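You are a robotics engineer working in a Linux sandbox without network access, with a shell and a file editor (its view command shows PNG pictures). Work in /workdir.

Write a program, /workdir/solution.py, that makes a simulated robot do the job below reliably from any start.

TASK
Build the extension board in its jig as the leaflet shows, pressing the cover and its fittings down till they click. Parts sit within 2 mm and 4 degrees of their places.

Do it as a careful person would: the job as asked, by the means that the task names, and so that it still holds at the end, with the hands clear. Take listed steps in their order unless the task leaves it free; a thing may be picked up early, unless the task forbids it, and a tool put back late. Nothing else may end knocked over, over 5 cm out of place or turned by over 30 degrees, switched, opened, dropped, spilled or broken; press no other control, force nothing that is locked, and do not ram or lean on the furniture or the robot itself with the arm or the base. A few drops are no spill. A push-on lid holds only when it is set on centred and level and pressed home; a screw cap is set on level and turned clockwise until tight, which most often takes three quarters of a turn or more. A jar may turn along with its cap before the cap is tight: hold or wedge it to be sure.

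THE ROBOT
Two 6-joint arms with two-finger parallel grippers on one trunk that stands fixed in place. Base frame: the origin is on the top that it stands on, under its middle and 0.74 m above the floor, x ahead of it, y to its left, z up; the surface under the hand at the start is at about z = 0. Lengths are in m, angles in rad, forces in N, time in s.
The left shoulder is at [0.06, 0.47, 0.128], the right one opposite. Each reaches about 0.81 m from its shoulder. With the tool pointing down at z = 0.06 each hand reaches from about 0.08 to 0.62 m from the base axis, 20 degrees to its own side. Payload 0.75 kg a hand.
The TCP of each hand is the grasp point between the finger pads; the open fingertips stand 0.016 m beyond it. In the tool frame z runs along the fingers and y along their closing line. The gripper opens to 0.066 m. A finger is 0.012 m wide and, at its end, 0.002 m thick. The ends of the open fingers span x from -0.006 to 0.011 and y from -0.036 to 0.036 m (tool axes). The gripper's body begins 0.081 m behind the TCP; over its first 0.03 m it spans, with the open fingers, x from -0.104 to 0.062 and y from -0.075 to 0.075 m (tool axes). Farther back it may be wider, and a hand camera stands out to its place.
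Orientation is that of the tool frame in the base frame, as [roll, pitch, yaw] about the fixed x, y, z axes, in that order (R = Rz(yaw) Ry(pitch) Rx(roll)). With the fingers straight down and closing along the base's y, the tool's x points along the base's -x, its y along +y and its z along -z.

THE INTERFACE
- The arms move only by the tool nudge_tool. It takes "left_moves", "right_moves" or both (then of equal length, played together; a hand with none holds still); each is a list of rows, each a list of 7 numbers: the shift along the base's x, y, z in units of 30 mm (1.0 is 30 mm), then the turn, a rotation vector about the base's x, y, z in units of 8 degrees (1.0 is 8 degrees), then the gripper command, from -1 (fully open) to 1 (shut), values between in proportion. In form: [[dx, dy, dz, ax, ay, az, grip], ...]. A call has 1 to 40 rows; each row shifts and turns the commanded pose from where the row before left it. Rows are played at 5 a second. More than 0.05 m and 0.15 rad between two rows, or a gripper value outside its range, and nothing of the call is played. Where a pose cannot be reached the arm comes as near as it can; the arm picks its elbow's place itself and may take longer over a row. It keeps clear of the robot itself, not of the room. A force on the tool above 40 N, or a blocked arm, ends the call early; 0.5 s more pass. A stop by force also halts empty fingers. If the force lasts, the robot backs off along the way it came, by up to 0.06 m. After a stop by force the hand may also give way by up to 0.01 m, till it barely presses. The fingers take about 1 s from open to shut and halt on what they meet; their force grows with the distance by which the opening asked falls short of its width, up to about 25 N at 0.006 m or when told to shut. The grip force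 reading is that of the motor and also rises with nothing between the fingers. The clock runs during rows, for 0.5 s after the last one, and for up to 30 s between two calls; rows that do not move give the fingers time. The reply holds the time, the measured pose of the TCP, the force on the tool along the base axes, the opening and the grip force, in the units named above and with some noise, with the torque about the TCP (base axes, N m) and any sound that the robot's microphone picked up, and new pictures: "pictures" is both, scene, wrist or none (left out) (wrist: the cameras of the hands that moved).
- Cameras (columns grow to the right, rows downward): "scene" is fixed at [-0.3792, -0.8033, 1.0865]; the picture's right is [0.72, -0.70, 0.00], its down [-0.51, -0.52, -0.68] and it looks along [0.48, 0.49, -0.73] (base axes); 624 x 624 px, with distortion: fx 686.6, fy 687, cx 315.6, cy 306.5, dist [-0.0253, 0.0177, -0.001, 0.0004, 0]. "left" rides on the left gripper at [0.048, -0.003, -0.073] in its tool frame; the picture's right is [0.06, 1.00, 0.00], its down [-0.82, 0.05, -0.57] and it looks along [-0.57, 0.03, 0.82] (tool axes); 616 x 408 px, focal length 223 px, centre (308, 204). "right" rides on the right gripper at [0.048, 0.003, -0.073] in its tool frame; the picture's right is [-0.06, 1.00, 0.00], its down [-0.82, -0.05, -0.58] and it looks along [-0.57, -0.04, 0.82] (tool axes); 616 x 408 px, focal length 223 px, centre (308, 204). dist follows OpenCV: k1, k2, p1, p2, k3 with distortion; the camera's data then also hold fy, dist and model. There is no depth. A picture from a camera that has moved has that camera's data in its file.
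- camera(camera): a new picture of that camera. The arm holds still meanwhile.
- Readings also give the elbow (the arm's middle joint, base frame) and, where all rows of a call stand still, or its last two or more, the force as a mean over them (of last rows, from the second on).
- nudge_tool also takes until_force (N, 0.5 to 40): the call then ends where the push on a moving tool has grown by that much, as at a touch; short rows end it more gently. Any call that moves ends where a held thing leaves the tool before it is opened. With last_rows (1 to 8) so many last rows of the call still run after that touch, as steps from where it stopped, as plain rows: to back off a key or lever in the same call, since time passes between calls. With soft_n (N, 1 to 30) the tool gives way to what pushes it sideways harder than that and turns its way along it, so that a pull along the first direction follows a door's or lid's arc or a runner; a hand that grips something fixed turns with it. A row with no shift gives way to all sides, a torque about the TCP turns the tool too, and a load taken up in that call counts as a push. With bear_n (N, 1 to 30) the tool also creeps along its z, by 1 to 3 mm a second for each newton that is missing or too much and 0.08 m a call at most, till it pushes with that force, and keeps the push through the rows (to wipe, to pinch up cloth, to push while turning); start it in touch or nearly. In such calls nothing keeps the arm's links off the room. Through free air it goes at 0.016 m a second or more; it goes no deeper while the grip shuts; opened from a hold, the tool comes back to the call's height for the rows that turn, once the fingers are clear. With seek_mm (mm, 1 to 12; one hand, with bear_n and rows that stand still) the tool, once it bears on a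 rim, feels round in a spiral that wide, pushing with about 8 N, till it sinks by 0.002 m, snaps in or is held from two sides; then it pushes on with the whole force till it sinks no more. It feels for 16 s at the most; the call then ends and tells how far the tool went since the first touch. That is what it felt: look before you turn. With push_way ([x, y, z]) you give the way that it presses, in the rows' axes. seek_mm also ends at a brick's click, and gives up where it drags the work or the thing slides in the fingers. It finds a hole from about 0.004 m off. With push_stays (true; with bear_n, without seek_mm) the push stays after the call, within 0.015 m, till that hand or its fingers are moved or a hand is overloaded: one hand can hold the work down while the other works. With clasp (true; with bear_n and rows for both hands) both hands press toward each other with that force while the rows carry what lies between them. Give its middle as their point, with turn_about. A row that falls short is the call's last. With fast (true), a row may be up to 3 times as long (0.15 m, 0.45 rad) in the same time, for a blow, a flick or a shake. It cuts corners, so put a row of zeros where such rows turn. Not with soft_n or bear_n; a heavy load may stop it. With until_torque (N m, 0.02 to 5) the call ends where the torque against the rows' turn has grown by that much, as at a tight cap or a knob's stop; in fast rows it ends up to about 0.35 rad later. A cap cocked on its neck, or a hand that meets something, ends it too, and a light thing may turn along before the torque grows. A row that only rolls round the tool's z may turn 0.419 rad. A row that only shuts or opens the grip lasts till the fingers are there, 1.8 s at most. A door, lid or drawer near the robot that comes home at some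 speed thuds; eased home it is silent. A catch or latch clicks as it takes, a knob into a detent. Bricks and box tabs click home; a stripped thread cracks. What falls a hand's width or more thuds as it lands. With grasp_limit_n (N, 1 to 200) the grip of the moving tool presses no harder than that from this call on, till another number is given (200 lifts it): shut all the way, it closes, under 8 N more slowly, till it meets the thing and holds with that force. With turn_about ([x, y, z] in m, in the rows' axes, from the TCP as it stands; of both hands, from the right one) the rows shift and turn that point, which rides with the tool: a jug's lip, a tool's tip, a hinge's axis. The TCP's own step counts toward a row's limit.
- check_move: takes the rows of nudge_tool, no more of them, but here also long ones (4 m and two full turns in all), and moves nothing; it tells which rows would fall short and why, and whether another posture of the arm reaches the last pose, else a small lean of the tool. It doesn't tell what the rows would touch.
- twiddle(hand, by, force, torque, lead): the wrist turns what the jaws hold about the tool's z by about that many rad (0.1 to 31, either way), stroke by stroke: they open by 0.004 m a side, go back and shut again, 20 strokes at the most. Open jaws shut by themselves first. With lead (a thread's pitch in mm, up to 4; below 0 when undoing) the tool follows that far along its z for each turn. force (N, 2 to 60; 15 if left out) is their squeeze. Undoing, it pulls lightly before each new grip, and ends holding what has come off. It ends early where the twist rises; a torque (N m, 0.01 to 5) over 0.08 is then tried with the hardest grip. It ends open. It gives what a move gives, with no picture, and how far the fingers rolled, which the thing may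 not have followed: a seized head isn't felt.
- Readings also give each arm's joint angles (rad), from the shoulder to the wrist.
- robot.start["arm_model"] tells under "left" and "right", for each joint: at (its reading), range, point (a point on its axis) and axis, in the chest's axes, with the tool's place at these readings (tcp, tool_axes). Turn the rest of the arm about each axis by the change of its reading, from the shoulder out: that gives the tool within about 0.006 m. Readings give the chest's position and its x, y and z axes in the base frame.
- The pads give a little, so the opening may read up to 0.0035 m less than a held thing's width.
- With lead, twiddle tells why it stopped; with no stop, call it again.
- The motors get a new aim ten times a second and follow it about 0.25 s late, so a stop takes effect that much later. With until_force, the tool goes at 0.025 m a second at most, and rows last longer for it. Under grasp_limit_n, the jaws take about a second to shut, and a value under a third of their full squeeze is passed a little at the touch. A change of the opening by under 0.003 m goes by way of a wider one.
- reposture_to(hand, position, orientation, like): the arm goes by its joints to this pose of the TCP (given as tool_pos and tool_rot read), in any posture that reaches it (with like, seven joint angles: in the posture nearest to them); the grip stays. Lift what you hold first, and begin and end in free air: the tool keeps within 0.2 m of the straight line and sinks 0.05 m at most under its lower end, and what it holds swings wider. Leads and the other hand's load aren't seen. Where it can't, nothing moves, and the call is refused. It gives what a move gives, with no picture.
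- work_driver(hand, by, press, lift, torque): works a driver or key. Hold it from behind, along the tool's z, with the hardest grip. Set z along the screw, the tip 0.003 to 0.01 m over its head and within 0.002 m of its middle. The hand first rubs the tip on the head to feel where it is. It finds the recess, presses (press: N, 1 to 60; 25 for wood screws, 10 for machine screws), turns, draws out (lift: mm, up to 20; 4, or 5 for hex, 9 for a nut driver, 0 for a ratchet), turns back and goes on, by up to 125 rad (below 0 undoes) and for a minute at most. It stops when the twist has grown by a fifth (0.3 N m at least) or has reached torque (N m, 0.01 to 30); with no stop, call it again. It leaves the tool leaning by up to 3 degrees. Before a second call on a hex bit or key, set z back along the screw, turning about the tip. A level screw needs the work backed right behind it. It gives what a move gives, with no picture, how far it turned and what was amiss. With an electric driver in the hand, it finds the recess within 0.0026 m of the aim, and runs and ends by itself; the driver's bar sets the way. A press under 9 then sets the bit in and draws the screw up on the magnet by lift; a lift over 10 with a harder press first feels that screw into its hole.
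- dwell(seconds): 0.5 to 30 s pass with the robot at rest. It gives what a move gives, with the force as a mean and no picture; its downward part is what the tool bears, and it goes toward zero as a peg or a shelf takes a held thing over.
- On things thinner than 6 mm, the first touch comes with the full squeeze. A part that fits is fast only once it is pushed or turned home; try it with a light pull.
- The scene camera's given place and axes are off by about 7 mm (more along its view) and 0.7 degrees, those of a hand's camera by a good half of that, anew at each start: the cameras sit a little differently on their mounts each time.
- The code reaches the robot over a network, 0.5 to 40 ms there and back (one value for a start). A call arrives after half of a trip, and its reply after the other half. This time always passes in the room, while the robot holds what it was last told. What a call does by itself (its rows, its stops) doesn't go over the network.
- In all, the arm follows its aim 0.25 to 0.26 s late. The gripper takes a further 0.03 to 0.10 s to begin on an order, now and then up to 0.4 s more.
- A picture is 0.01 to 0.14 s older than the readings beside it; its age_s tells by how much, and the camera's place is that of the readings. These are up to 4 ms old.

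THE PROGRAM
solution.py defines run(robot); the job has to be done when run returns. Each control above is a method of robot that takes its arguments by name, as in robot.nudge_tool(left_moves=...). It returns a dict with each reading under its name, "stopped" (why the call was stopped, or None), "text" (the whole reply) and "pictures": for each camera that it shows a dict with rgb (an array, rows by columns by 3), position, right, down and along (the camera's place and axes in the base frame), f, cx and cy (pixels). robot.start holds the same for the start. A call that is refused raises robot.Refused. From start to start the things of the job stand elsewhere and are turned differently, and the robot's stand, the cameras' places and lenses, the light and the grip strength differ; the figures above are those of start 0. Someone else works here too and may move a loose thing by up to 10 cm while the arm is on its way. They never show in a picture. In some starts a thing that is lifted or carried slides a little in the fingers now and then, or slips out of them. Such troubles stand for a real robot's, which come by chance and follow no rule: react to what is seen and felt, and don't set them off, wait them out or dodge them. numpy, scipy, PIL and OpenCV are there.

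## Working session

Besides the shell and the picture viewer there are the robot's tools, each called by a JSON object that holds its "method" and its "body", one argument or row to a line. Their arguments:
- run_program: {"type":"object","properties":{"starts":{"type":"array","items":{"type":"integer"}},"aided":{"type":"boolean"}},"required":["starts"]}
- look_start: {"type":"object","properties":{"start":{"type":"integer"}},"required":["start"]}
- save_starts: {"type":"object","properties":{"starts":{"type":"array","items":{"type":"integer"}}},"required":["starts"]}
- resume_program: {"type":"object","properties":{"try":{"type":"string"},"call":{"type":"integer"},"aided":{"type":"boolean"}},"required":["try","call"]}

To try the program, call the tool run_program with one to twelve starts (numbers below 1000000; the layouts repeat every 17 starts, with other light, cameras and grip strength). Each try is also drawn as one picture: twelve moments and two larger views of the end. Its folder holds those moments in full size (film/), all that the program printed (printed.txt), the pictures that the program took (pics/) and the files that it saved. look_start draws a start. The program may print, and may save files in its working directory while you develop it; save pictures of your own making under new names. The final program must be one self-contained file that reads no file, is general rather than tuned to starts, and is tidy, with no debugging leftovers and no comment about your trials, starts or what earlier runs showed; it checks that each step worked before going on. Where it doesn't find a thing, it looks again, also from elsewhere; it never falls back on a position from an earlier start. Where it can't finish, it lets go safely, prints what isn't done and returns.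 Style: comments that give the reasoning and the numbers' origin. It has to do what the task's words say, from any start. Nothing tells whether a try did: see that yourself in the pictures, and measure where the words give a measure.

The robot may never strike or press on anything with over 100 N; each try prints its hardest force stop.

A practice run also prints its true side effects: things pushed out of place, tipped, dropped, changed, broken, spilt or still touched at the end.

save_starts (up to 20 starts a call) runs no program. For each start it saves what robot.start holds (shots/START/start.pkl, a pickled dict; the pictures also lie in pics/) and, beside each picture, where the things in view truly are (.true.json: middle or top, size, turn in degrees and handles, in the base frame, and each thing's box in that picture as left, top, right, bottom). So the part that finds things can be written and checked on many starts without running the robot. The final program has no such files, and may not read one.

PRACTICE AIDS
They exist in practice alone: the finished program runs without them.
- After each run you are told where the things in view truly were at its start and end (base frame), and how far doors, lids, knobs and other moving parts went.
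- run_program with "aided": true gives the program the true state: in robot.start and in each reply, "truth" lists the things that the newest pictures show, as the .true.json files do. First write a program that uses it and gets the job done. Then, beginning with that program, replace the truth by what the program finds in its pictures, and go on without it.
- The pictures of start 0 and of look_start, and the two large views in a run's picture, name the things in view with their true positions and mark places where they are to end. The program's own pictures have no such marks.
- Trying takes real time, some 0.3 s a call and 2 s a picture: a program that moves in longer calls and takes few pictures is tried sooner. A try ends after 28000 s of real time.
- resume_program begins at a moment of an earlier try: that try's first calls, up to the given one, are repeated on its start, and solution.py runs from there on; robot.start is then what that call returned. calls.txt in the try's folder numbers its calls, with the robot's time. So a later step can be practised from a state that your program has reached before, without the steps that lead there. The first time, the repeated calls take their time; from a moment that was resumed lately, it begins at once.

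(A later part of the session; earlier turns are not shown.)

```bash
cd /workdir && cat src/i_search* src/j_look*
```

```text
from h_room import *
#<
# ---------------------------------------------------------------------------------------------
# Finding things. A pose is judged by probes: points on the thing's top, which should show its
# colours where nothing known explains them, and points round it, which should show what is known.
# ---------------------------------------------------------------------------------------------

def likeness(pixels, colour, slack=0.07, darkest=0.5, brightest=1.7):
    """1 for pixels that have this colour in some light; 0.6 where the hue is `slack` rad off."""
    scale = np.clip((pixels * colour).sum(-1) / (colour * colour).sum(-1), darkest, brightest)
    miss = ((pixels - scale[..., None] * colour) ** 2).sum(-1)
    return np.exp(-0.5 * miss / (16 + slack ** 2 * (pixels ** 2).sum(-1)))


def command(camera, places, radius=0):
    """How well a camera makes out things at these places: 0 too far or too slanting, 1 well."""
    way = camera[:3, 3] - places[:, :3]
    distance = np.linalg.norm(way, axis=1)
    return np.clip(np.minimum((560 + radius / 2 - distance) / 160, (way[:, 2] / distance - 0.45) / 0.3), 0, 1)


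class Rest:
    """One way for a thing to lie on a level surface: `T` is its pose over the point (0, 0, 0)."""

    def __init__(self, kind, turn):
        corners = kind.mesh.corners @ turn.T
        low, high = corners.min(0), corners.max(0)
        self.kind, self.upright = kind, turn[2, 2] > 0.9
        self.T = pose(-np.r_[(low + high)[:2] / 2, low[2]], turn)
        half, self.top = (high - low)[:2] / 2, (high - low)[2]
        self.radius = np.linalg.norm(half)
        # The top view is drawn as by a camera 10 m up, at about 200 pixels to its length.
        pitch = np.clip(self.radius / 100, 0.25, 0.7)
        eye = View(dict(rgb=np.zeros((1, 1, 3)), f=1e4 / pitch, cx=0.5, cy=0.5), pose(1e4 * Z, DOWN))
        grid = np.stack(np.meshgrid(*[np.arange(-h, h) for h in half / pitch + 2]), -1)
        colour, depth, owner = eye.cast([(kind.mesh, inv(eye.camera) @ self.T)], grid.reshape(-1, 2))
        self.palette, label = np.unique(colour.round(), axis=0, return_inverse=True)
        label = label.reshape(grid.shape[:2])
        inner = ndimage.distance_transform_edt(ndimage.morphological_gradient(label, 2) == 0) * pitch
        # Probes keep off the blurred borders, and small patches of colour get more than their share.
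        height = np.where(owner == 0, 1e4 - depth, np.inf)
        weight = (np.minimum(inner + pitch / 2, 3).ravel() ** 2 * np.exp(np.minimum(height, 25) / 20)
                  * (height < 85) * (likeness(colour, TABLE, 0.02, 0.3) < 0.9))
        weight /= np.sqrt(np.bincount(label.ravel(), weight) + 1e-9)[label.ravel()]
        chosen = np.searchsorted(np.cumsum(weight), (np.arange(PROBES) + 0.5) / PROBES * weight.sum())
        self.probes = carry(eye.camera, eye.rays(grid.reshape(-1, 2)[chosen]) * depth[chosen, None])
        self.labels = label.ravel()[chosen]
        # Each place round it is probed at its foot's height and at its top's: one of them is in sight.
        outline = oblong(*(2 * half + 8), 0, radius=min(half.min(), 6) + 3)
        run = np.r_[0, np.cumsum(np.linalg.norm(outline - np.roll(outline, -1, 0), axis=1))]
        ring = np.transpose([np.interp(np.arange(RING) / RING * run[-1], run, np.r_[c, c[0]]) for c in outline.T])
        self.points = np.vstack([self.probes, ring, ring + Z * min(self.top, 30)])

    def place(self, T):
        """(x, y, z, yaw) of the spot that the thing lies on at pose T."""
        spot = T @ inv(self.T)
        return np.r_[spot[:3, 3], yaw_of(spot)]


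PROBES, RING = 80, 24


@functools.cache
def rests_of(kind):
    """Upright first, then the ways in which a part may have fallen. Long ones don't stand on end."""
    turns = [0 * X]
    if kind.grips:
        turns += [X * QUARTER, X * np.pi]
    if kind.grips and kind.turns != ROUND:
        turns += [-X * QUARTER] + [Y * QUARTER, -Y * QUARTER] * int(kind.radius < 50)
    return [Rest(kind, rot(turn)) for turn in turns]


class Search:
    """Looks for things in one picture. `plain` is how well the known explains each pixel."""

    def __init__(self, view, room):
        self.view, self.room, self.scene = view, room, []
        self.random = np.random.default_rng(0)
        self.blind = view.hidden.copy()
        self.plain = likeness(view.rgb, TABLE.astype(np.float32), 0.033, 0.42, 1.7)
        v, u = np.nonzero((self.plain < 0.7) & ~self.blind)
        eye, feet = view.camera[:3, 3], view.ground(np.c_[u, v], 0)
        for x, y, radius, height in FIXTURES:
            # The point of each ray, below the fixture's top, that comes nearest to its axis.
            way, off = eye[:2] - feet[:, :2], [x, y] - feet[:, :2]
            share = np.clip((way * off).sum(1) / (way * way).sum(1), 0, min(height / eye[2], 1))
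            self.blind[v, u] |= np.hypot(*(off - share[:, None] * way).T) < radius + 5
        # The robot's outline is known only roughly, so whatever dark adjoins it is left out too.
        self.blind |= ndimage.binary_dilation(self.blind, iterations=12, mask=(view.rgb.max(2) < 75) & (self.plain < 0.7))
        self.spots, self.matches = np.nonzero((self.plain < 0.7) & ~self.blind), {}
        # Floor and walls lie outside the hull of the table's colour.
        table = cv2.findNonZero(cv2.erode(np.uint8((self.plain > 0.7) & ~self.blind), np.ones((7, 7))))
        self.table = np.zeros(self.blind.shape, np.uint8)
        if table is not None:
            cv2.fillConvexPoly(self.table, cv2.convexHull(table), 1)

    def match(self, colour):
        if tuple(colour) not in self.matches:
            self.matches[tuple(colour)] = likeness(self.view.rgb[self.spots], colour)
        return self.matches[tuple(colour)]

    def explain(self, items):
        """Takes in meshes with their poses in the camera, so that only what is new stands out."""
        view, (height, width) = self.view, self.blind.shape
        self.scene = self.scene + items
        grid = np.stack(np.meshgrid(np.arange(0, width, 2), np.arange(0, height, 2)), -1) + 0.5
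        corners = view.project(np.vstack([carry(T, mesh.corners) for mesh, T in items]))
        inside = ((grid > corners.min(0) - 2) & (grid < corners.max(0) + 2)).all(-1)
        if not inside.any():
            return
        colour, owner = np.tile(np.float32(TABLE), inside.shape + (1,)), np.full(inside.shape, -1)
        colour[inside], _, owner[inside] = view.cast(items, grid[inside])
        near = cv2.resize(cv2.dilate(np.uint8(owner >= 0), np.ones((5, 5))), (width, height)) > 0
        if items[0][0] is LEAFLET.mesh:  # its drawings of the parts must not be taken for them
            self.blind |= near
            return
        tinted = colour.copy()
        for index in range(len(items)):  # the light and the exposure tint each thing a little
            own = (owner == index) & ~self.blind[::2, ::2]
            if own.sum() > 200:
                gain = np.median(view.rgb[::2, ::2][own] / colour[own], axis=0) + 0.01
                tinted[owner == index] *= np.clip(gain / gain.mean(), 0.85, 1.15) * np.clip(gain.mean(), 0.7, 1.4)
        colour, tinted = (cv2.resize(image, (width, height)) for image in (colour, tinted))
        v, u = (index[near[self.spots]] for index in self.spots)
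        for image, dv, du in ((colour, 0, 0), *((tinted, *step) for step in ((0, 0), (2, 0), (-2, 0), (0, 2), (0, -2)))):
            drawn = image[np.clip(v + dv, 0, height - 1), np.clip(u + du, 0, width - 1)]
            self.plain[v, u] = np.maximum(self.plain[v, u], likeness(view.rgb[v, u], drawn, 0.06, 0.3, 1.6))
        self.plain[v, u] = np.maximum(self.plain[v, u], view.rgb[v, u].max(1) < 35)  # deep shadow

    def pixels(self, rest, places):
        """For each place (x, y, z, yaw), the rest's points as flat pixel indices, and which show."""
        view, (x, y, z) = self.view, np.float32(rest.points.T)
        place = np.float32(places).T[..., None]
        c, s = np.cos(place[3]), np.sin(place[3])
        world = (place[0] + c * x - s * y, place[1] + s * x + c * y, place[2] + z)
        right, down, along = (row[3] + sum(a * b for a, b in zip(row, world))
                              for row in np.float32(inv(view.camera)[:3]))
        scale = np.float32(view.f) / np.maximum(along, 1)
        u, v = (np.int32(a * scale + np.float32(middle + 0.5)) for a, middle in zip((right, down), view.centre))
        shown = (u > 0) & (u < view.size[0]) & (v > 0) & (v < view.size[1])
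        index = (v * view.size[0] + u) * shown
        return index, shown & ~self.blind.ravel()[index]

    def judge(self, rest, gains, places):
        """Each place's score, at most 1, and the share of its points that are in sight."""
        index, shown = self.pixels(rest, places)
        gain = (gains[rest.labels, index[:, :PROBES]] * shown[:, :PROBES]).sum(1)
        round_it = np.where(shown, self.plain.ravel()[index], -1)[:, PROBES:].reshape(-1, 2, RING).max(1)
        clutter = np.where(round_it < 0, 0, 1 - round_it).sum(1)
        top, ring = shown[:, :PROBES].mean(1), (round_it >= 0).mean(1)
        if rest.kind is LEAFLET:  # it hides what is round it
            clutter, ring = 0, top
        return (gain / PROBES / (top + 0.1) - 0.8 * clutter / RING / (ring + 0.1)) * 1.1, np.minimum(top, ring)

    def locate(self, rest, least_share, near=None, within=8, tried=(), any_turn=False):
        """The best place, anywhere or `within` so many mm of a pose: (score, share in sight, pose)."""
        plain, random = self.plain[self.spots], self.random
        gains = np.tile(-0.6 * self.plain, (len(rest.palette), 1, 1))
        places = [np.zeros((0, 4))]
        for label in np.unique(rest.labels):
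            gain = 0.25 + 0.75 * self.match(rest.palette[label]) - plain
            gains[label][self.spots] = np.maximum(gain, -0.6)
            # Guesses put a probe on a pixel of its colour, at any turn.
            v, u = (index[(gain > 0.6) & ~self.blind[self.spots]] for index in self.spots)
            feet = self.view.ground(np.c_[u, v], 10)
            fitting = (self.table[v, u] > 0) & self.room.holds(feet) & (command(self.view.camera, feet) > 0)
            if near is None and fitting.sum() > 5:
                probes = np.repeat(rest.probes[rest.labels == label], min(10 + fitting.sum() // 4, 25), 0)
                pick = random.choice(np.flatnonzero(fitting), len(probes))
                uv, yaw = np.c_[u[pick], v[pick]], random.uniform(-np.pi, np.pi, len(probes))
                if rest.kind is LEAFLET:  # it faces the robot
                    yaw = yaw / 6 - QUARTER
                floor = self.room.height(self.view.ground(uv, probes[:, 2:]), rest.kind)
                spot = self.view.ground(uv, (probes[:, 2] + floor)[:, None])
                spot = spot[:, 0] + 1j * spot[:, 1] - (probes[:, 0] + 1j * probes[:, 1]) * np.exp(1j * yaw)
                places.append(np.c_[spot.real, spot.imag, floor, yaw])
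        if near is not None:
            places.append(rest.place(near) + random.normal(size=(400, 4)) * random.uniform(0, 1, (400, 1))
                          * [within, within, 0, 0.1])
            places[-1][:, 3] += any_turn * random.uniform(-np.pi, np.pi, 400)
        places, gains = np.vstack(places), gains.reshape(len(gains), -1)
        # The best guesses breed, in ever finer steps. Unrelated ones are kept so as not to get stuck.
        for size in (0.12 * rest.radius + 2, 0.06 * rest.radius + 1.5, 0.02 * rest.radius + 1, 1, 0):
            places = places[self.room.holds(places) & (command(self.view.camera, places, rest.radius) > 0)]
            for T in tried:
                places = places[np.linalg.norm(places - rest.place(T), axis=1) > 25]
            places[:, 2] = self.room.height(places, rest.kind)
            if not len(places):
                return 0, 0, None
            score, share = self.judge(rest, gains, places)
            # Where a picture leaves the place open, as along a half-seen part, the expected one wins.
            astray = 0 if near is None else np.linalg.norm((places - rest.place(near))[:, :2], axis=1) / within
            order = np.argsort(2 * np.maximum(least_share + 0.05 - share, 0) + 0.04 * astray - 0.2 * share - score)
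            if not size or score[order[0]] < 0.05:
                break
            cells = np.round(places[order] / [3 * size, 3 * size, np.inf, 3 * size / rest.radius])
            places = places[order[np.sort(np.unique(cells[:200], axis=0, return_index=True)[1])[:12]]]
            # Copies turned end for end about the topmost probes keep a tab in place.
            pivot = rest.probes[rest.probes[:, 2] > rest.probes[:, 2].max() - 1, :2].mean(0) @ [1, 1j]
            shift = 2 * pivot * np.exp(1j * places[:3, 3])
            places = np.vstack([places, places[:3] + np.c_[shift.real, shift.imag, 0 * shift.real, np.pi + 0 * shift.real]])
            steps = random.normal(size=(360, 4)) * [size, size, 0, size / rest.radius]
            places = np.vstack([places, np.tile(places, (360, 1))[:360] + steps * random.uniform(0.2, 1, (360, 1))])
        return score[order[0]], share[order[0]], flat(*places[order[0]]) @ rest.T
from i_search import *
#<
LOG = []  #dev
# ---------------------------------------------------------------------------------------------
# Keeping track: every picture confirms, moves, adds or removes things, and adds to the calibration.
# ---------------------------------------------------------------------------------------------

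def about_middle(rest, angle):
    """The change of a thing's pose that turns it on the spot."""
    return inv(rest.T) @ flat(0, 0, 0, angle) @ rest.T


def turned_like(kind, T, model):
    """Of the poses that cannot be told from T, the one nearest to `model`."""
    yaw, step = yaw_of(inv(T) @ model), 2 * np.pi / kind.turns
    return T @ flat(0, 0, 0, yaw if kind.turns == ROUND else step * round(yaw / step))


Find = collections.namedtuple("Find", "merit rest fit lead askew")


class Lookout:
    def __init__(self, arms, room):
        self.arms, self.room, self.calibration = arms, room, Calibration(arms)
        self.jig = self.board = None  # the jig, and the frame in which the parts have their places
        self.play = np.eye(4)         # between the two: the shell lies loosely between the stops
        self.tied = False             # whether both arms know the jig well enough to fit it unsought
        self.fallen = set()           # the kinds of which one may lie any way up

    def calibrate(self, view, fit, landmark):
        self.calibration.add(view, fit, landmark)
        if self.jig:
            self.set_board(self.calibration.jig, self.calibration.jig @ self.play)
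        for thing in self.room.things:
            if thing.sighting:
                self.put_down(thing)
        for arm in self.arms:
            arm.carry_along()

    def set_board(self, jig, board):
        self.jig.T, self.board = jig, board
        for thing in self.room.built():
            thing.T = board @ thing.seat

    def put_down(self, thing):
        """Sets a thing's pose from its sighting, sliding it along the line of sight onto its support."""
        arm, q, seen = thing.sighting
        camera = arm.tool_at(q) @ arm.mount
        T, eye = camera @ seen, camera[:3, 3]
        if not thing.askew:
            middle = carry(T, Z * min(thing.kind.top, 20))
            foot = self.room.height(T[None, :3, 3], thing.kind)[0]
            shift = (middle - eye) * (foot - T[2, 3]) / (middle - eye)[2]
            T = flat(*(T[:3, 3] + shift), yaw_of(T))
        thing.T = T

    def see_fingers(self, arm):
        view, seen = arm.view(fingers=True), inv(arm.mount)
        fit = fit_body(view, finger_body(arm.gap), seen, 2 * self.calibration.doubt(view, seen, "fingers"))
        if fit.quality > 0.45:
            self.calibrate(view, fit, "fingers")

    def rests(self, kind):
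        return rests_of(kind) if kind in self.fallen else rests_of(kind)[:1]

    def askew(self, rest, T):
        """Whether a thing may lie tilted at this pose: on its side, or fallen against another."""
        kind = rest.kind
        return not rest.upright or kind in self.fallen and (
            self.room.obstacles(self.room.loose(kind)).gaps(carry(T, load_points(kind)))[1:] < 3).any()

    def fit_near(self, search, rest, T, askew):
        """Fits the edges of a thing that the search has placed at T, right to within 3 px."""
        view, kind = search.view, rest.kind
        seen, A = inv(view.camera) @ T, adjoint(inv(rest.T))
        height = (T @ inv(rest.T))[2, 3]
        give = (6 if height > 1 else 3, 10) if askew else (2, 1) if height > 1 else (0.2, 0.2)  # height, tilt
        turn = 1 if kind.turns == ROUND and rest.upright else 20
        doubt = 2 * self.calibration.doubt(view, seen) + A @ spread((30, 30, give[0]), (give[1], give[1], turn)) @ A.T
        points = carry(inv(rest.T), rest.probes)
        points = points[view.shows(view.project(carry(seen, points))) | (np.arange(PROBES) % 20 == 0)]
        J = np.transpose([(view.project(carry(seen @ from_twist(step), points))
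                           - view.project(carry(seen, points))).ravel() / 1e-4 for step in 1e-4 * np.eye(6)])
        slack = max(3, 1.5 * view.f / np.linalg.norm(seen[:3, 3]))
        doubt = np.linalg.inv(np.linalg.inv(doubt) + J.T @ J / len(points) / slack ** 2)
        return fit_body(view, kind.body, seen, (doubt + doubt.T) / 2, search.scene)

    def appraise(self, search, rest, score, T, lead=0):
        """Fits a thing at those turns that leave its outline alike. Returns the best, if it convinces.

        `lead` is by how much the given turn has beaten the others before.
        """
        kind, askew = rest.kind, self.askew(rest, T)
        count = (4 if kind is SOCKET and abs(rest.T[2, 2]) > 0.9
                 else 2 if kind in (JIG, SHELL, COVER, SWITCH) and rest.upright else 1)
        fits = [self.fit_near(search, rest, T @ about_middle(rest, 2 * np.pi * k / count), askew) for k in range(count)]
        merits = [fit.quality * np.sqrt(fit.count) for fit in fits] + [0]
        merits[0] += lead
        fit, lead = fits[np.argmax(merits[:-1])], np.diff(sorted(merits))[-1]
        # The limits lie between the values of true things and of what they can be mistaken for.
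        least, total = {JIG: 0.35, FUSE: 0.45, BLOCK: 0.4}.get(kind, 0.3), 0.8
        if kind in STRIPS.values():  # thin, and its brass glints; only the tab tells which one it is
            least, total = 0.12, 0.62 if kind is STRIPS["black"] else 0.45
            tab = search.view.project(carry(fit.T, kind.grip_at + [[x, 0, z] for x in (-4, 0, 4) for z in (0, 4)]))
            match = likeness(search.view.sample(tab[None])[0], kind.mesh.colours[-1], 0.14, 0.3, 2)
            if (match * search.view.shows(tab)).mean() < 0.35:
                least = 1
        good = fit.quality > least and score + fit.quality > total and (kind is not JIG or lead > 1)
        LOG.append(['fit' if good else 'reject', kind.name, rests_of(kind).index(rest), score, fit.quality, fit.count, lead, T[:3, 3]])  #dev
        # Most things stand upright, so another rest has to match clearly better.
        return Find(score + fit.quality + 0.05 * rest.upright, rest, fit, lead, askew) if good else None

    def adopt(self, search, thing, find):
        view, kind, fit = search.view, thing.kind, find.fit
        seen = turned_like(kind, fit.T, inv(view.camera) @ thing.T) if find.rest.upright else fit.T
        thing.rest, thing.askew, thing.lead = find.rest, find.askew, find.lead
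        thing.distance, thing.merit = np.linalg.norm(seen[:3, 3]), max(thing.merit, find.merit)
        thing.confirmed = view, find.merit
        search.explain([(kind.mesh, seen)])
        if kind is JIG:
            self.calibrate(view, fit, "jig")
            return
        thing.sighting = view.arm, view.q, seen
        self.put_down(thing)
        if (kind.radius > 28 and kind not in STRIPS.values() and kind is not LEAFLET and not thing.askew
                and thing.T[2, 3] < 1 and fit.quality > 0.45 and fit.count > 40):
            self.calibrate(view, fit, "table")

    def check(self, search, thing, closely):
        """Looks for a known thing near its place. It is forgotten if that place is plainly empty."""
        view, rest, kind = search.view, thing.rest, thing.kind
        place, seen = rest.place(thing.T)[None], inv(view.camera) @ thing.T
        in_sight, clear = search.pixels(rest, place)[1][0, :PROBES].mean(), command(view.camera, place, rest.radius)[0]
        if in_sight > 0.2 and clear > 0:
            error = np.sqrt(np.trace(self.calibration.doubt(view, seen, "jig")[:3, :3])) if self.jig else 20
            within, finds = min(6 + 1.5 * error + thing.distance / 80 + 6 * thing.askew, 40), []
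            score, share, T = search.locate(rest, min(0.8 * in_sight, 0.6), thing.T, within)
            shift = np.linalg.norm((rest.place(T) - place[0])[:2]) if score > 0.15 else np.inf
            there = shift < 2.5 * within
            if there:
                found = inv(view.camera) @ T
                if shift < 5 and score > 0.4:
                    seen = found
                if share > 0.3 and (closely or shift > 8 or score < 0.4 or kind.radius > 100
                                    or np.linalg.norm(found[:3, 3]) < 0.85 * thing.distance):
                    finds.append(self.appraise(search, rest, score, T, thing.lead))
                    there = score > 0.5
            if closely and kind in self.fallen:  # from afar, its way up and its turn may have been mistaken
                for other in rests_of(kind):
                    score, share, T = search.locate(other, 0.6, flat(*place[0]) @ other.T, within, any_turn=True)
                    if score > 0.25:
                        finds.append(self.appraise(search, other, score, T))
            if any(finds):
                return self.adopt(search, thing, max(filter(None, finds), key=lambda find: find.merit))
            if not there and in_sight > 0.7 and clear > 0.7 and kind is not JIG:
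                probes = carry(seen @ inv(rest.T), rest.probes)
                if (view.cast(search.scene, view.project(probes))[1] > probes[:, 2] - 12).mean() > 0.8:
                    LOG.append(['lost', kind.name, score, share, thing.T[:3, 3]])  #dev
                    return self.room.things.remove(thing)
        search.explain([(kind.mesh, seen)])

    def discover(self, search, kind):
        """Looks for a thing that is not known yet, and tells whether one was found."""
        least_share, finds = 0.3 if kind is LEAFLET else 0.5 if kind.radius > 100 else 0.75, []
        for rest in self.rests(kind):
            tried = []
            for _ in range(3 if rest.upright else 2):
                score, share, T = search.locate(rest, least_share, tried=tried)
                if score < 0.25:
                    break
                tried.append(T)
                find = share >= least_share and self.appraise(search, rest, score, T)
                # One more than there should be is either one that has been moved, or the truer find.
                if find and (sum(thing.kind is kind for thing in self.room.things) < COUNTS[kind] or any(
                        np.linalg.norm((thing.T - T)[:2, 3]) < 130 or thing.merit < find.merit
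                        for thing in self.room.loose(kind))):
                    finds.append(find)
                    break
        if not finds:
            return False
        find = max(finds, key=lambda find: find.merit)
        thing = Thing(find.rest, search.view.camera @ find.fit.T)
        # Two parts cannot fill the same space: the one that matches this picture better is kept.
        for other in [other for other in self.room.things if other.seat is None and overlap(thing, other)]:
            if other.confirmed[0] is search.view and other.confirmed[1] >= find.merit:
                return False
            LOG.append(['lost to overlap', other.kind.name, other.T[:3, 3]])  #dev
            self.room.things.remove(other)
        LOG.append(['new', kind.name, rests_of(kind).index(find.rest), find.merit, thing.T[:3, 3]])  #dev
        self.room.things.append(thing)
        if kind is JIG:
            self.jig, self.calibration.state[24:] = thing, (*thing.T[:2, 3], yaw_of(thing.T))
        self.adopt(search, thing, find)
        return True

    def register(self, view):
        """Fits the jig with all that is built into it, then the board alone. These poses, unlike the
        calibration's, hold to a few tenths of a millimetre near where the hand is now."""
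        built, seen = self.room.built(), inv(view.camera) @ self.calibration.jig
        board = [(thing.kind.mesh, thing.seat) for thing in built]
        fit = fit_body(view, JIG.body + [(mesh, self.play @ seat) for mesh, seat in board], seen,
                       2 * self.calibration.doubt(view, seen, "jig"), self.scene(view, built + [self.jig]))
        trace('reg', fit.quality, fit.count, tw(inv(seen) @ fit.T))  #dev
        if fit.quality < 0.3 or fit.count < 40:
            return False
        self.calibrate(view, fit, "jig")
        self.set_board(view.camera @ fit.T, view.camera @ fit.T @ self.play)
        if board:
            alone = fit_body(view, board, fit.T @ self.play, spread((0.6, 0.6, 0.3), (0.2, 0.1, 0.25)),
                             self.scene(view, built))
            play = inv(fit.T) @ alone.T
            trace('board', alone.quality, alone.count, tw(play))  #dev
            if alone.quality > 0.3 and alone.count > 100:
                self.play = flat(*np.clip(play[:2, 3], -1.5, 1.5), 0, yaw_of(play))
                self.set_board(self.jig.T, view.camera @ alone.T)
        return True

    def scene(self, view, without):
        return [(thing.kind.mesh, inv(view.camera) @ thing.T) for thing in self.room.things if thing not in without]

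    def see_in_hand(self, view):
        """Corrects the held part's pose in the tool. Only a much better match counts as a slide."""
        arm = view.arm
        thing, in_tool = arm.held
        seen, A = inv(arm.mount) @ in_tool, adjoint(inv(in_tool) @ pose(FINGERTIP))
        held, slid = (fit_body(view, thing.kind.body, seen, A @ doubt @ A.T, self.scene(view, [thing]))
                      for doubt in (spread((0.5, 0.3, 0.2), (0.2, 0.3, 0.6)), spread((3, 0.4, 3), (0.5, 5, 0.8))))
        trace('hand', held.quality, slid.quality, held.count, tw(inv(seen) @ held.T), tw(inv(seen) @ slid.T), arm.gap)  #dev
        if slid.quality > max(held.quality + 0.1, 0.3):
            trace('EV slid')  #dev
            arm.held = thing, arm.mount @ slid.T
        elif held.quality > 0.25:
            arm.held = thing, arm.mount @ held.T
        arm.carry_along()
        trace('truth', truth_of(thing, arm.reply))  #dev

    def in_place(self, view, thing):
        """Whether a picture shows a part at its seat, and not better at some pose beside it."""
        self.register(view)
        seen = inv(view.camera) @ thing.T
        there, beside = (fit_body(view, thing.kind.body, seen, doubt, self.scene(view, [thing]))
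                         for doubt in (spread((0.5, 0.5, 0.7), 0.4), spread(3, 4)))
        trace('seat', thing.kind.name, there.quality, beside.quality, there.count, tw(inv(seen) @ there.T), tw(inv(seen) @ beside.T))  #dev
        trace('truth', truth_of(thing, view.arm.reply))  #dev
        return there.count > 30 and there.quality > max(
            0.2 if thing.kind in STRIPS.values() else 0.3, beside.quality - 0.1)

    def observe(self, view, target=None):
        search, kinds = Search(view, self.room), SOUGHT
        if self.tied:
            if command(view.camera, self.jig.T[None, :3, 3], JIG.radius) > 0:
                self.register(view)
            search.explain([(thing.kind.mesh, inv(view.camera) @ thing.T) for thing in [self.jig] + self.room.built()])
            kinds = [kind for kind in SOUGHT if kind is not JIG]
        for kind in kinds:
            for thing in self.room.loose(kind):
                self.check(search, thing, thing is target)
            for _ in range(COUNTS[kind] - sum(thing.kind is kind for thing in self.room.built())):
                if kind in (JIG, LEAFLET) and self.room.loose(kind) or not self.discover(search, kind):
                    break
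        for entry in LOG: trace(*entry)  #dev
        LOG.clear()  #dev
        return search
```

```bash
cd /workdir && cat src/k_job*
```

```text
from j_lookout import *
#<
# ---------------------------------------------------------------------------------------------
# The job
# ---------------------------------------------------------------------------------------------

CELLS = np.stack(np.meshgrid(np.arange(-10, 670, 25), np.arange(-725, 740, 25), [10.0]), -1).reshape(-1, 3)
WORKABLE = 40  # a transfer that costs more would come within a millimetre or so of something


class Job:
    def __init__(self, robot):
        self.arms, self.room = [Arm(robot, hand) for hand in ("left", "right")], Room()
        self.lookout, self.active = Lookout(self.arms, self.room), None
        self.unseen = np.ones(len(CELLS))  # how much each cell of the table is worth another look
        self.done = 0                      # how many of the steps
        self.latest = {}                   # each arm's last picture with nothing in its hand
        self.phase = 'start'  #dev

    # Getting about ---------------------------------------------------------------------------

    def travel(self, arm, goal, picture=False):
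        if self.active not in (None, arm):
            self.park(self.active)
        self.active = arm
        points, skip = hand_points(arm.gap if arm.held else max(arm.gap, arm.opening)), []
        if arm.held:
            thing, in_tool = arm.held
            points, skip = np.vstack([points, carry(in_tool, load_points(thing.kind))]), [thing]
        arm.follow(plan_way(arm, arm.within_reach(goal), self.room.obstacles(skip), points), picture)

    def park(self, arm):
        """Straight ahead of its own base, an arm is clear of the other one and of the leaflet."""
        self.travel(arm, pose((290, 480 * arm.side, 200), DOWN))
        self.active = None

    def rise(self, arm, height, picture=False):
        arm.move(arm.within_reach(raised(arm.tool, height)), picture=picture)

    # Looking ---------------------------------------------------------------------------------

    def coverage(self, camera, view):
        """How well each cell shows from there, with the gripper in the picture as in `view`."""
        uv = view.project(carry(inv(camera), CELLS))
        shown = np.mean([view.shows(uv + step) for step in ((0, 25), (0, -25), (25, 0), (-25, 0))], 0)
        return shown ** 2 * command(camera, CELLS) ** 2

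    def look(self, arm, target=None):
        view = self.latest[arm] = arm.view()
        self.lookout.observe(view, target)
        self.unseen *= 1 - 0.8 * self.coverage(view.camera, view)
        return view

    def explore(self):
        """Takes the picture that shows most of what has been seen least."""
        self.phase = 'explore'  #dev
        obstacles, options = self.room.obstacles(), []
        # Till the leaflet is found, the hands stay farther back than they started.
        front = 600 if self.room.loose(LEAFLET) else 280
        for arm, waist, radius, yaw in itertools.product(
                self.arms, range(-90, 31, 15), (230, 330, 430), range(0, 360, 45)):
            place = arm.shoulder * [1, 1, 0] + rot(Z * waist * DEG * arm.side) @ [radius, 0, 230]
            T = pose(place, rot(Z * yaw * DEG) @ DOWN)
            if place[0] < front and place[1] * arm.side > 60 and arm.spare(T) > 0.1:
                worth = self.unseen @ self.coverage(T @ arm.mount, self.latest[arm])
                options.append((worth * (1 if arm is self.active else 0.6), arm, T))
        for _, arm, T in sorted(options, key=lambda option: -option[0]):
            if obstacles.gaps(carry(T, hand_points(WIDEST))).min() > NEAR - 1:
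                self.travel(arm, T, picture=True)
                self.look(arm)
                return

    def look_down(self, arm, place, height, yaw):
        """Brings the hand over a place, turned as nearly as can be by `yaw`, for a picture of it."""
        obstacles = self.room.obstacles()
        for turn in sorted(np.arange(-5, 7) * 30 * DEG, key=abs):
            T = pose(np.r_[place[:2], height], rot(Z * (yaw + turn)) @ DOWN) @ pose(-15 * X)
            T = arm.within_reach(T)
            if arm.spare(T) > 0.05 and obstacles.gaps(carry(T, hand_points(WIDEST))).min() > 12:
                return self.travel(arm, T, picture=True)

    def miss(self, place):
        """A thing has gone from this place: it was moved by up to 100 mm, or has fallen and bounced."""
        distance = np.linalg.norm((CELLS - place)[:, :2], axis=1)
        self.unseen = np.maximum(self.unseen, 0.02 + 5 * np.exp(-0.5 * (distance / 80) ** 2))

    def lacking(self, kinds):
        return [kind for kind in kinds if sum(thing.kind is kind for thing in self.room.things) < COUNTS[kind]]

    def survey(self):
        for arm in self.arms:
            self.lookout.see_fingers(arm)
            self.look(arm)
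            for opening in (40, 14):
                arm.grip(opening, picture=True)
                self.lookout.see_fingers(arm)
            self.latest[arm] = arm.view()
        for arm in self.arms:
            self.park(arm)
        for _ in range(20):
            if not self.lacking([JIG, LEAFLET]):
                break
            self.explore()
        else:
            raise Setback("the jig or the leaflet cannot be found")
        jig = self.lookout.jig
        for arm in self.arms:
            # Close views of the jig from two sides tie both arms to it.
            self.phase = 'jig'  #dev
            for aside, height, yaw in ((150, 190, 20), (130, 140, 70)):
                T = pose(jig.T[:3, 3] + [-20, aside * arm.side, height], rot(-Z * yaw * DEG * arm.side) @ DOWN)
                self.travel(arm, T, picture=True)
                self.look(arm)
        self.lookout.tied = True
        for _ in range(16):
            if not self.lacking([kind for kind, _ in STEPS]):
                break
            self.explore()

    # Picking up ------------------------------------------------------------------------------

    def plan(self, thing, place, kept=None):
        """A transfer to its place if that can be done; else to a free spot, upright if possible."""
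        kind, obstacles, best = thing.kind, self.room.obstacles([thing]), Transfer(np.inf, *[None] * 4)
        if thing.rest.upright and place is not None:
            turns = [flat(0, 0, 0, 2 * np.pi * k / kind.turns) for k in range(kind.turns)]
            best = plan_transfer(self.arms, thing, [self.lookout.board @ place @ turn for turn in turns], obstacles, kept)
        sides = [rest for rest in rests_of(kind) if abs(rest.T[2, 2]) < 0.5 and not thing.rest.upright]
        for rests in (rests_of(kind)[:1], sides):
            if best.cost > WORKABLE:
                spots = [T for rest in rests for T in self.room.free_spots(thing, rest)]
                other = plan_transfer(self.arms, thing, spots, obstacles, kept)
                best = other if other.cost < best.cost / 2 else best
        return best

    def choose(self, kind, place):
        for looks in range(25):
            things = sorted(self.room.loose(kind), key=lambda thing: -thing.merit)[:COUNTS[kind]]
            if len(things) > 1:
                # Of several, the most awkward goes first, while there is most room round its place.
                costs = [self.plan(thing, place).cost for thing in things]
                return things[np.argmax([cost if cost < WORKABLE else -min(cost, 1e9) for cost in costs])]
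            if things:
                return things[0]
            if looks == 2:
                self.lookout.fallen.add(kind)
            self.explore()
        raise Setback(f"the {kind.name} cannot be found")

    def approach(self, thing, place):
        """Looks at a thing from above, then from close by, planning anew after each picture.

        Returns the plan and the thing's pose as measured from the last place.
        """
        kind, plan, view = thing.kind, None, None
        for _ in range(8):
            plan = self.plan(thing, place, plan)
            if plan.cost > (10 * WORKABLE if view else np.finfo(float).max):
                raise Setback(f"the {kind.name} cannot be taken where it lies")
            arm, T = plan.arm, thing.T @ plan.grasp.tool
            trace('plan', kind.name, arm.hand, plan.cost, plan.opening, thing.T[:3, 3], tw(inv(pose(turn=DOWN)) @ plan.grasp.tool), plan.target[:3, 3])  #dev
            if (T @ arm.mount)[2, 2] > -0.5:  # the camera would look along the table
                T = pose(carry(T, FINGERTIP), rot(Z * yaw_of(T @ pose(turn=DOWN))) @ DOWN) @ pose(-FINGERTIP)
            close = arm.within_reach(raised(T, headroom(thing, T) + 8))
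            # The camera looks back past the fingers, so a long part shows whole only from ahead.
            high = arm.within_reach(raised(close, 42) if kind.radius < 100 else raised(close, 90) @ pose(60 * X))
            if arm.spare(high) < 0 or self.room.obstacles().gaps(carry(high, hand_points(WIDEST))).min() < 8:
                high = arm.within_reach(raised(close, 42))
            arrived = [view and view.arm is arm and np.linalg.norm(off[:3]) < 18 and np.linalg.norm(off[3:]) < 10 * DEG
                       for off in (to_twist(inv(station) @ arm.tool) for station in (high, close))]
            if arrived[1]:
                break
            self.phase = 'close' if arrived[0] else 'hover'  #dev
            arm.opening = plan.opening
            if arrived[0]:
                arm.move(close, picture=True)
            else:
                self.travel(arm, high, picture=True)
            where, view = thing.T[:3, 3], self.look(arm, thing)
            if thing not in self.room.things or thing.confirmed[0] is not view and not arrived[0]:
                self.room.things = [other for other in self.room.things if other is not thing]
                self.miss(where)
                raise Setback(f"the {kind.name} is not where it was")
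        else:
            raise Setback(f"the pictures disagree about the {kind.name}")
        T = view.camera @ thing.sighting[2] if thing.confirmed[0] is view else thing.T
        return plan, T if thing.askew else flat(*T[:3, 3], yaw_of(T))

    def pick(self, thing, plan, T):
        kind, arm, grasp = thing.kind, plan.arm, plan.grasp
        goal, above = T @ grasp.tool, headroom(thing, thing.T @ grasp.tool)
        self.phase = 'descend'  #dev
        arm.opening = plan.opening
        if np.linalg.norm(rotvec(inv(arm.tool)[:3, :3] @ goal[:3, :3])) > 12 * DEG:
            self.travel(arm, raised(goal, above + 25))
        arm.home_in(raised(goal, above + 4), 1, FINGERTIP)
        if arm.lower((arm.tool - goal)[2, 3]) > 3.5:
            raise Setback(f"the fingers do not get down beside the {kind.name}")
        arm.grip(0, picture=True)
        trace('grasp', arm.gap, tw(inv(goal) @ arm.tool), T[2, 3] - thing.T[2, 3])  #dev
        if abs(arm.gap + 1 - grasp.width) > 2.5:  # the pads give by about 1 mm
            self.lookout.fallen.add(kind)
            raise Setback(f"the {kind.name} is not between the fingers")
        # The pads centre the part and lay it flat between them; the rest of the miss remains.
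        tips = pose(FINGERTIP)
        miss = to_twist(inv(arm.tool @ tips) @ goal @ tips) * [1, 0, 1, 0, 1, 0]
        arm.held, arm.width = (thing, tips @ from_twist(miss) @ inv(grasp.tool @ tips)), arm.gap
        thing.sighting, thing.distance = None, np.inf
        self.lookout.see_in_hand(arm.view())  #dev
        self.phase = 'lift'  #dev
        self.rise(arm, 35, picture=True)
        self.lookout.see_in_hand(arm.view())

    # Putting down ----------------------------------------------------------------------------

    def let_go(self, arm):
        self.phase = 'open'  #dev
        arm.opening, arm.held = arm.gap, None
        arm.grip(min(arm.gap + 1 + LET_GO, WIDEST))

    def set_down(self, arm, target=None):
        """Puts the held part on the table, at `target` or at a free spot, to be taken afresh."""
        self.phase = 'aside'  #dev
        thing, in_tool = arm.held
        rests, obstacles = rests_of(thing.kind), self.room.obstacles([thing])
        if target is None:
            spots = self.room.free_spots(thing, thing.rest)
            costs = [strain(arm, T @ inv(in_tool)) + obstacles.crowding(carry(T @ inv(in_tool), hand_points(arm.gap + 8)))
                     + np.linalg.norm((T - thing.T)[:2, 3]) / 200 for T in spots]
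            if min(costs, default=np.inf) == np.inf:
                raise Setback(f"there is no free spot for the {thing.kind.name}")
            target = spots[np.argmin(costs)]
        self.travel(arm, raised(target, 30) @ inv(in_tool), picture=True)
        self.lookout.see_in_hand(arm.view())
        goal = target @ inv(arm.held[1])
        arm.home_in(raised(goal, 7), 2.5)
        arm.lower((arm.tool - goal)[2, 3] + 0.5)
        self.let_go(arm)
        thing.rest = max(rests, key=lambda rest: rest.T[2, :3] @ target[2, :3])
        thing.T, thing.askew, thing.lead = flat(*thing.rest.place(thing.T)[[0, 1]], 0, thing.rest.place(thing.T)[3]) @ thing.rest.T, not thing.rest.upright, 0
        thing.distance = 300
        self.lookout.fallen.add(thing.kind)
        self.rise(arm, headroom(thing, arm.tool) + 25)

    def insert(self, arm, place):
        """Lowers the held part into its place, to just short of its catch if it has one."""
        thing, lookout = arm.held[0], self.lookout
        kind = thing.kind

        def over(height):
            return lookout.board @ raised(place, height) @ inv(arm.held[1])

        def height():
            return (inv(lookout.board @ place) @ thing.T)[2, 3]

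        def take_aim():
            view = arm.view()
            lookout.see_in_hand(view)
            lookout.register(view)

        self.phase = 'carry'  #dev
        self.travel(arm, over(kind.depth + 25), picture=True)
        take_aim()
        for attempt in range(4):
            self.phase = 'near'  #dev
            arm.move(over(kind.depth + 11), picture=True)
            take_aim()
            self.phase = 'insert'  #dev
            arm.home_in(over(kind.depth + 3.5), 0.35, arm.held[1][:3, 3])
            trace('over', tw(inv(lookout.board @ place) @ thing.T))  #dev
            arm.lower(height() - 2.5 * kind.clicks)
            trace('in', tw(inv(lookout.board @ place) @ thing.T), arm.heard.split())  #dev
            if height() > kind.depth - 4.5:
                arm.seek()
                trace('in', tw(inv(lookout.board @ place) @ thing.T), arm.heard.split())  #dev
            if height() < kind.depth - 4.5:
                lookout.see_in_hand(arm.view())
            if height() < kind.depth - 4.5:
                return
            trace('EV blocked', kind.name)  #dev
            self.rise(arm, 22)
        raise Setback(f"the {kind.name} does not go in")

    def press(self, arm, thing):
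        """Presses on a part with the shut fingers, ever harder, till it is heard to snap in."""
        self.phase = 'press'  #dev
        top = carry(thing.T, [-16 * (thing.kind is COVER), 0, thing.kind.top])  # a bar between two windows
        touch = pose(top, arm.tool[:3, :3]) @ pose(-FINGERTIP)
        arm.grip(0)
        arm.home_in(raised(touch, 7), 1)
        arm.lower((arm.tool - touch)[2, 3] - 2)
        aim = arm.aim
        for force in (3, 7, 11, 16, 0, 7, 16, 22):
            arm.play([arm.pushed(aim, force)], 2)
            trace('press', force, carry(inv(thing.T) @ arm.tool, FINGERTIP) - [0, 0, thing.kind.top], arm.heard.split())  #dev
            if latched(arm.heard):
                break
        arm.play([aim], 1)
        arm.move(arm.within_reach(raised(touch, 35)))

    def seat(self, arm, thing, place):
        """Leaves a part in its place, checks that it lies there, and presses it home."""
        kind = thing.kind
        self.let_go(arm)
        thing.seat, thing.T = place, self.lookout.board @ place
        try:
            self.phase = 'verify'  #dev
            self.rise(arm, headroom(thing, arm.tool) + 15, picture=True)
            if not self.lookout.in_place(arm.view(), thing):
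                arm.opening = WIDEST
                self.rise(arm, 30, picture=True)
                if not self.lookout.in_place(arm.view(), thing) and not latched(arm.heard):
                    raise Setback(f"the {kind.name} does not lie in its place")
            if kind.clicks and not latched(arm.heard):
                self.press(arm, thing)
                if not latched(arm.heard):
                    raise Setback(f"the {kind.name} does not click")
        except Setback:
            thing.seat, thing.askew, thing.distance = None, True, 300
            self.lookout.fallen.add(kind)
            raise

    # The steps -------------------------------------------------------------------------------

    def build_in(self, kind, place):
        thing = self.choose(kind, place)
        plan, T = self.approach(thing, place)
        self.pick(thing, plan, T)
        arm, seat = plan.arm, inv(self.lookout.board) @ plan.target
        if np.linalg.norm((seat - place)[:3, 3]) > 10:
            self.set_down(arm, plan.target)
            raise Setback(f"the {kind.name} had to be put down and taken another way")
        place, arm.heard = turned_like(kind, place, seat), ""
        try:
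            self.insert(arm, place)
        except Setback:
            # One that slips out just over its place may have dropped into it.
            if arm.holds() or np.linalg.norm((thing.T - self.lookout.board @ place)[:2, 3]) > 5:
                raise
        self.seat(arm, thing, place)
        if not self.room.loose(kind) or COUNTS[kind] == 1:
            self.lookout.fallen.discard(kind)
        if sum(other.kind is kind for other in self.room.built()) == COUNTS[kind]:
            self.room.things = [other for other in self.room.things if other not in self.room.loose(kind)]

    def recover(self):
        """Empties the hand, gets it clear and looks at what has become of the part."""
        self.phase = 'recover'  #dev
        arm = self.active
        if arm is None:
            return
        if arm.holds():
            self.rise(arm, 25)
            return self.set_down(arm)
        thing = arm.held and arm.held[0]
        if arm.opening == 0:
            self.let_go(arm)
        self.rise(arm, max(75 - arm.tool[2, 3], 15))
        if thing:
            self.room.things.remove(thing)
            self.lookout.fallen.add(thing.kind)
            self.miss(thing.T[:3, 3])
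            arm.opening = WIDEST
            for height, turn in ((130, 0), (170, QUARTER), (170, -QUARTER)):
                if self.lacking([thing.kind]):
                    self.look_down(arm, thing.T[:3, 3], height + thing.kind.radius / 2, yaw_of(arm.tool @ pose(turn=DOWN)) + turn)
                    self.look(arm)
        else:
            self.look(arm)

    def attempt(self, step, *arguments, tries=14):
        """Tries a step, recovering from each setback. Returns the last one if it never succeeds."""
        trouble = None
        for _ in range(tries):
            trace('==', self.kind, self.arms[0].reply['time'])  #dev
            try:
                if trouble:
                    self.recover()
                return step(*arguments)
            except (Setback, self.arms[0].robot.Refused) as setback:
                trace('EV setback', self.kind, self.phase, setback)  #dev
                trouble = setback
        return trouble

    def stand_clear(self):
        if self.active and self.active.held:
            self.recover()
        if self.active:
            self.park(self.active)

    def run(self):
        trouble = self.attempt(self.survey, tries=3)
        while not trouble and self.done < len(STEPS):
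            self.kind = STEPS[self.done][0].name  #dev
            trouble = self.attempt(self.build_in, *STEPS[self.done])
            self.done += not trouble
        self.kind = 'end'  #dev
        self.attempt(self.stand_clear, tries=3)
        if trouble:
            print(f"Stopped because {trouble}. Not built in:", ", ".join(kind.name for kind, _ in STEPS[self.done:]))


def headroom(thing, tool):
    """How far the fingertips have to rise from a tool pose to be over a thing's top."""
    top = carry(thing.T, thing.kind.mesh.corners)[:, 2].max()
    return top - carry(tool, FINGERTIP)[2] + 5 * np.sin(tilt_of(tool))


def latched(heard):
    """A catch snaps as it takes, and pops if it lets go again."""
    return heard.rfind("snap") > heard.rfind("pop")


def run(robot):
    return devrun(robot, Job)  #dev
    Job(robot).run()
from dev import devrun  #dev
```

View /workdir/start0/pics/000_scene.png

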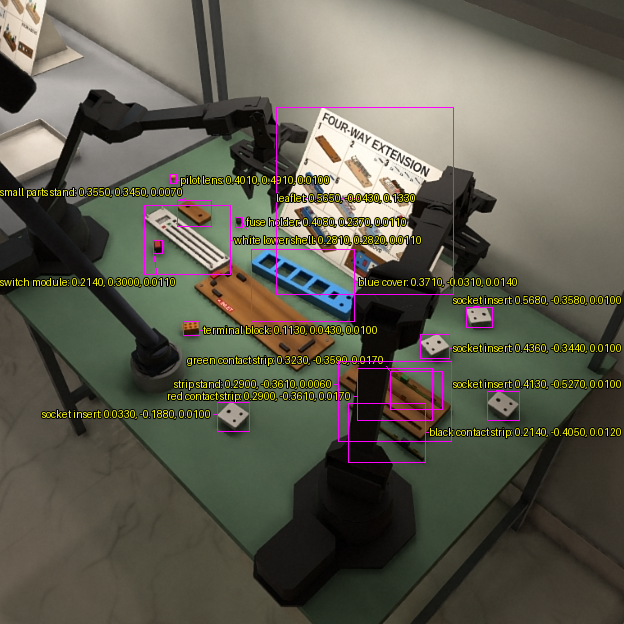

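```bash
cd /workdir && ls runs | tail -12; ls runs/$(ls runs | tail -1); cat w1.py w2.py lg.py rv.py sl.py; df -h /workdir | tail -1
```

```text
017_start17
017_start18
017_start19
017_start20
018_start20
018_start5
019_start20
020_start20
021_start17
021_start18
021_start19
021_start20
calls.txt
film
film.png
log.pkl
pics
printed.txt
solution.py
trace.txt
"""w1.py RUN calls... : logged pictures with the believed poses drawn in."""
import sys; from rv import *
NAMES={k.name:k for k in SOUGHT}
def show(run,calls,out='v/a.png',cols=2,scale=1.3,draw=True):
    L=dev.load(run); ims=[]
    for v in views(run):
        if v.i in calls:
            note=L[min(v.i+1,len(L)-1)][3]
            items=[(NAMES[n].mesh,inv(v.camera)@T) for n,T,s in note[2] if n!='leaflet'] if draw else []
            im=overlay(v,items,scale); cv2.putText(im,str(v.i),(3,18),0,.6,(0,255,255),2); ims.append(im)
    tile(ims,cols,out)
if __name__=='__main__':
    a=sys.argv[2:]; show(sys.argv[1],[int(x) for x in a if x.isdigit()],draw='raw' not in a,cols=3 if 'small' in a else 2,scale=.85 if 'small' in a else 1.3)
"""w2.py RUN x0 y0 x1 y1 scale cols calls...: raw crops, and with believed poses"""
import sys; from rv import *
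NAMES={k.name:k for k in SOUGHT}
run=sys.argv[1]; roi=[int(a) for a in sys.argv[2:6]]; sc=float(sys.argv[6]); cols=int(sys.argv[7]); calls=[int(a) for a in sys.argv[8:] if a.isdigit()]
L=dev.load(run); ims=[]
for v in views(run):
    if v.i in calls:
        note=L[min(v.i+1,len(L)-1)][3]
        items=[(NAMES[n].mesh,inv(v.camera)@T) for n,T,s in note[2] if n!='leaflet']
        im=overlay(v,[],sc,roi); cv2.putText(im,str(v.i),(3,18),0,.6,(0,255,255),2); ims.append(im)
        if 'model' in sys.argv:
            r=cv2.resize(np.clip(255*(render(v,items)/255)**.8,0,255).astype(np.uint8),None,fx=sc,fy=sc,interpolation=cv2.INTER_CUBIC); x0,y0,x1,y1=[int(a*sc) for a in roi]; ims.append(r[y0:y1,x0:x1])
        if 'edges' in sys.argv: ims.append(overlay(v,items,sc,roi))
tile(ims,cols,'v/a.png')
"""lg.py RUN from to [name]: readings per call"""
import sys; from rv import *
L=dev.load(sys.argv[1]); nm=sys.argv[4] if len(sys.argv)>4 else None
for i in range(int(sys.argv[2]),int(sys.argv[3])+1):
    n,k,r,note=L[i]; h='left' if 'left_moves' in k else 'right'; rows=np.array(k[h+'_moves'])
    P=np.array(r[h+'_tool_pos'])*1000
    ts=[(t['centre'],t['yaw'],t['tilt']) for t in r.get('truth') or () if nm and nm in t['name']]
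    ts=ts and min(ts,key=lambda t:np.linalg.norm(1000*np.array(t[0])-P))
    print(i,note[1],len(rows),(rows[:,:3].sum(0)*30).round(1),P.round(1),r[h+'_contact_force'],round(r[h+'_finger_gap']*1000,1),r.get('heard') or '',ts or '')
"""Views of a logged run, with the calibration that the run had (or none)."""
from vis import *
from h_room import *
from lay import truth,shot_truth,KIND
class R: pass
def arms_of(L):
    r=R(); r.start=L[0][2]; return [Arm(r,h) for h in('left','right')]
def views(run,logged=True):
    L=dev.load(run); arms=arms_of(L)
    for i,(n,k,r,note) in enumerate(L):
        for j,a in enumerate(arms):
            if a.hand in (r.get('pictures') or {}):
                a.read(r)
                if logged and i+1<len(L) and L[i+1][3]: a.offsets,a.mount=L[i+1][3][3][j][:2]
                v=a.view(); v.i,v.note,v.reply=i,note,r; yield v
"""sl.py RUNS: true motion of held parts in the hand"""
import sys,glob; from rv import *
for run in sorted(glob.glob('runs/'+sys.argv[1]+'*')):
    run=run[5:]; L=dev.load(run); arms=arms_of(L); seq={}
    for i,(n,k,r,note) in enumerate(L):
        if not note or 'refused' in r: continue
        for j,a in enumerate(arms):
            if note[3][j][2] is None or a.hand+'_moves' not in k:
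                if note[3][j][2] is None and j in seq:
                    S=seq.pop(j); d=np.array([s[2] for s in S]); d=d-d[0]
                    big=[(s[0],s[1][:4],x.round(1).tolist()) for s,x in zip(S,d) if np.abs(x[:3]).max()>2.2 or abs(x[3])>2.5]
                    print(run,S[0][3],S[0][0],len(S),big[:2])
                continue
            if note[1] not in('lift','carry','near'): continue
            a.read(r); a.offsets=L[-1][3][3][j][0]
            ts=[t for t in r.get('truth') or () if t['name']==dev.NAMES.get(note[0],note[0])]
            if not ts: continue
            t=min(ts,key=lambda t:np.linalg.norm(1000*np.array(t['centre'])-a.tool[:3,3]))
            if j not in seq:
                a0=arms_of(L)[j]; a0.read(L[i-1][2]); a0.offsets=a.offsets
                t0=[t for t in L[i-1][2].get('truth') or () if t['name']==dev.NAMES.get(note[0],note[0])]
                seq[j]=[]
                if t0:
                    t0=min(t0,key=lambda t:np.linalg.norm(1000*np.array(t['centre'])-a0.tool[:3,3])); seq[j].append((i-1,'grip',np.r_[carry(inv(a0.tool),1000*np.array(t0['centre'])),t0['tilt']],note[0]))
            seq[j].append((i,note[1],np.r_[carry(inv(a.tool),1000*np.array(t['centre'])),t['tilt']],note[0]))
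/dev/vda        252G  3.4G   78G   5% /
```

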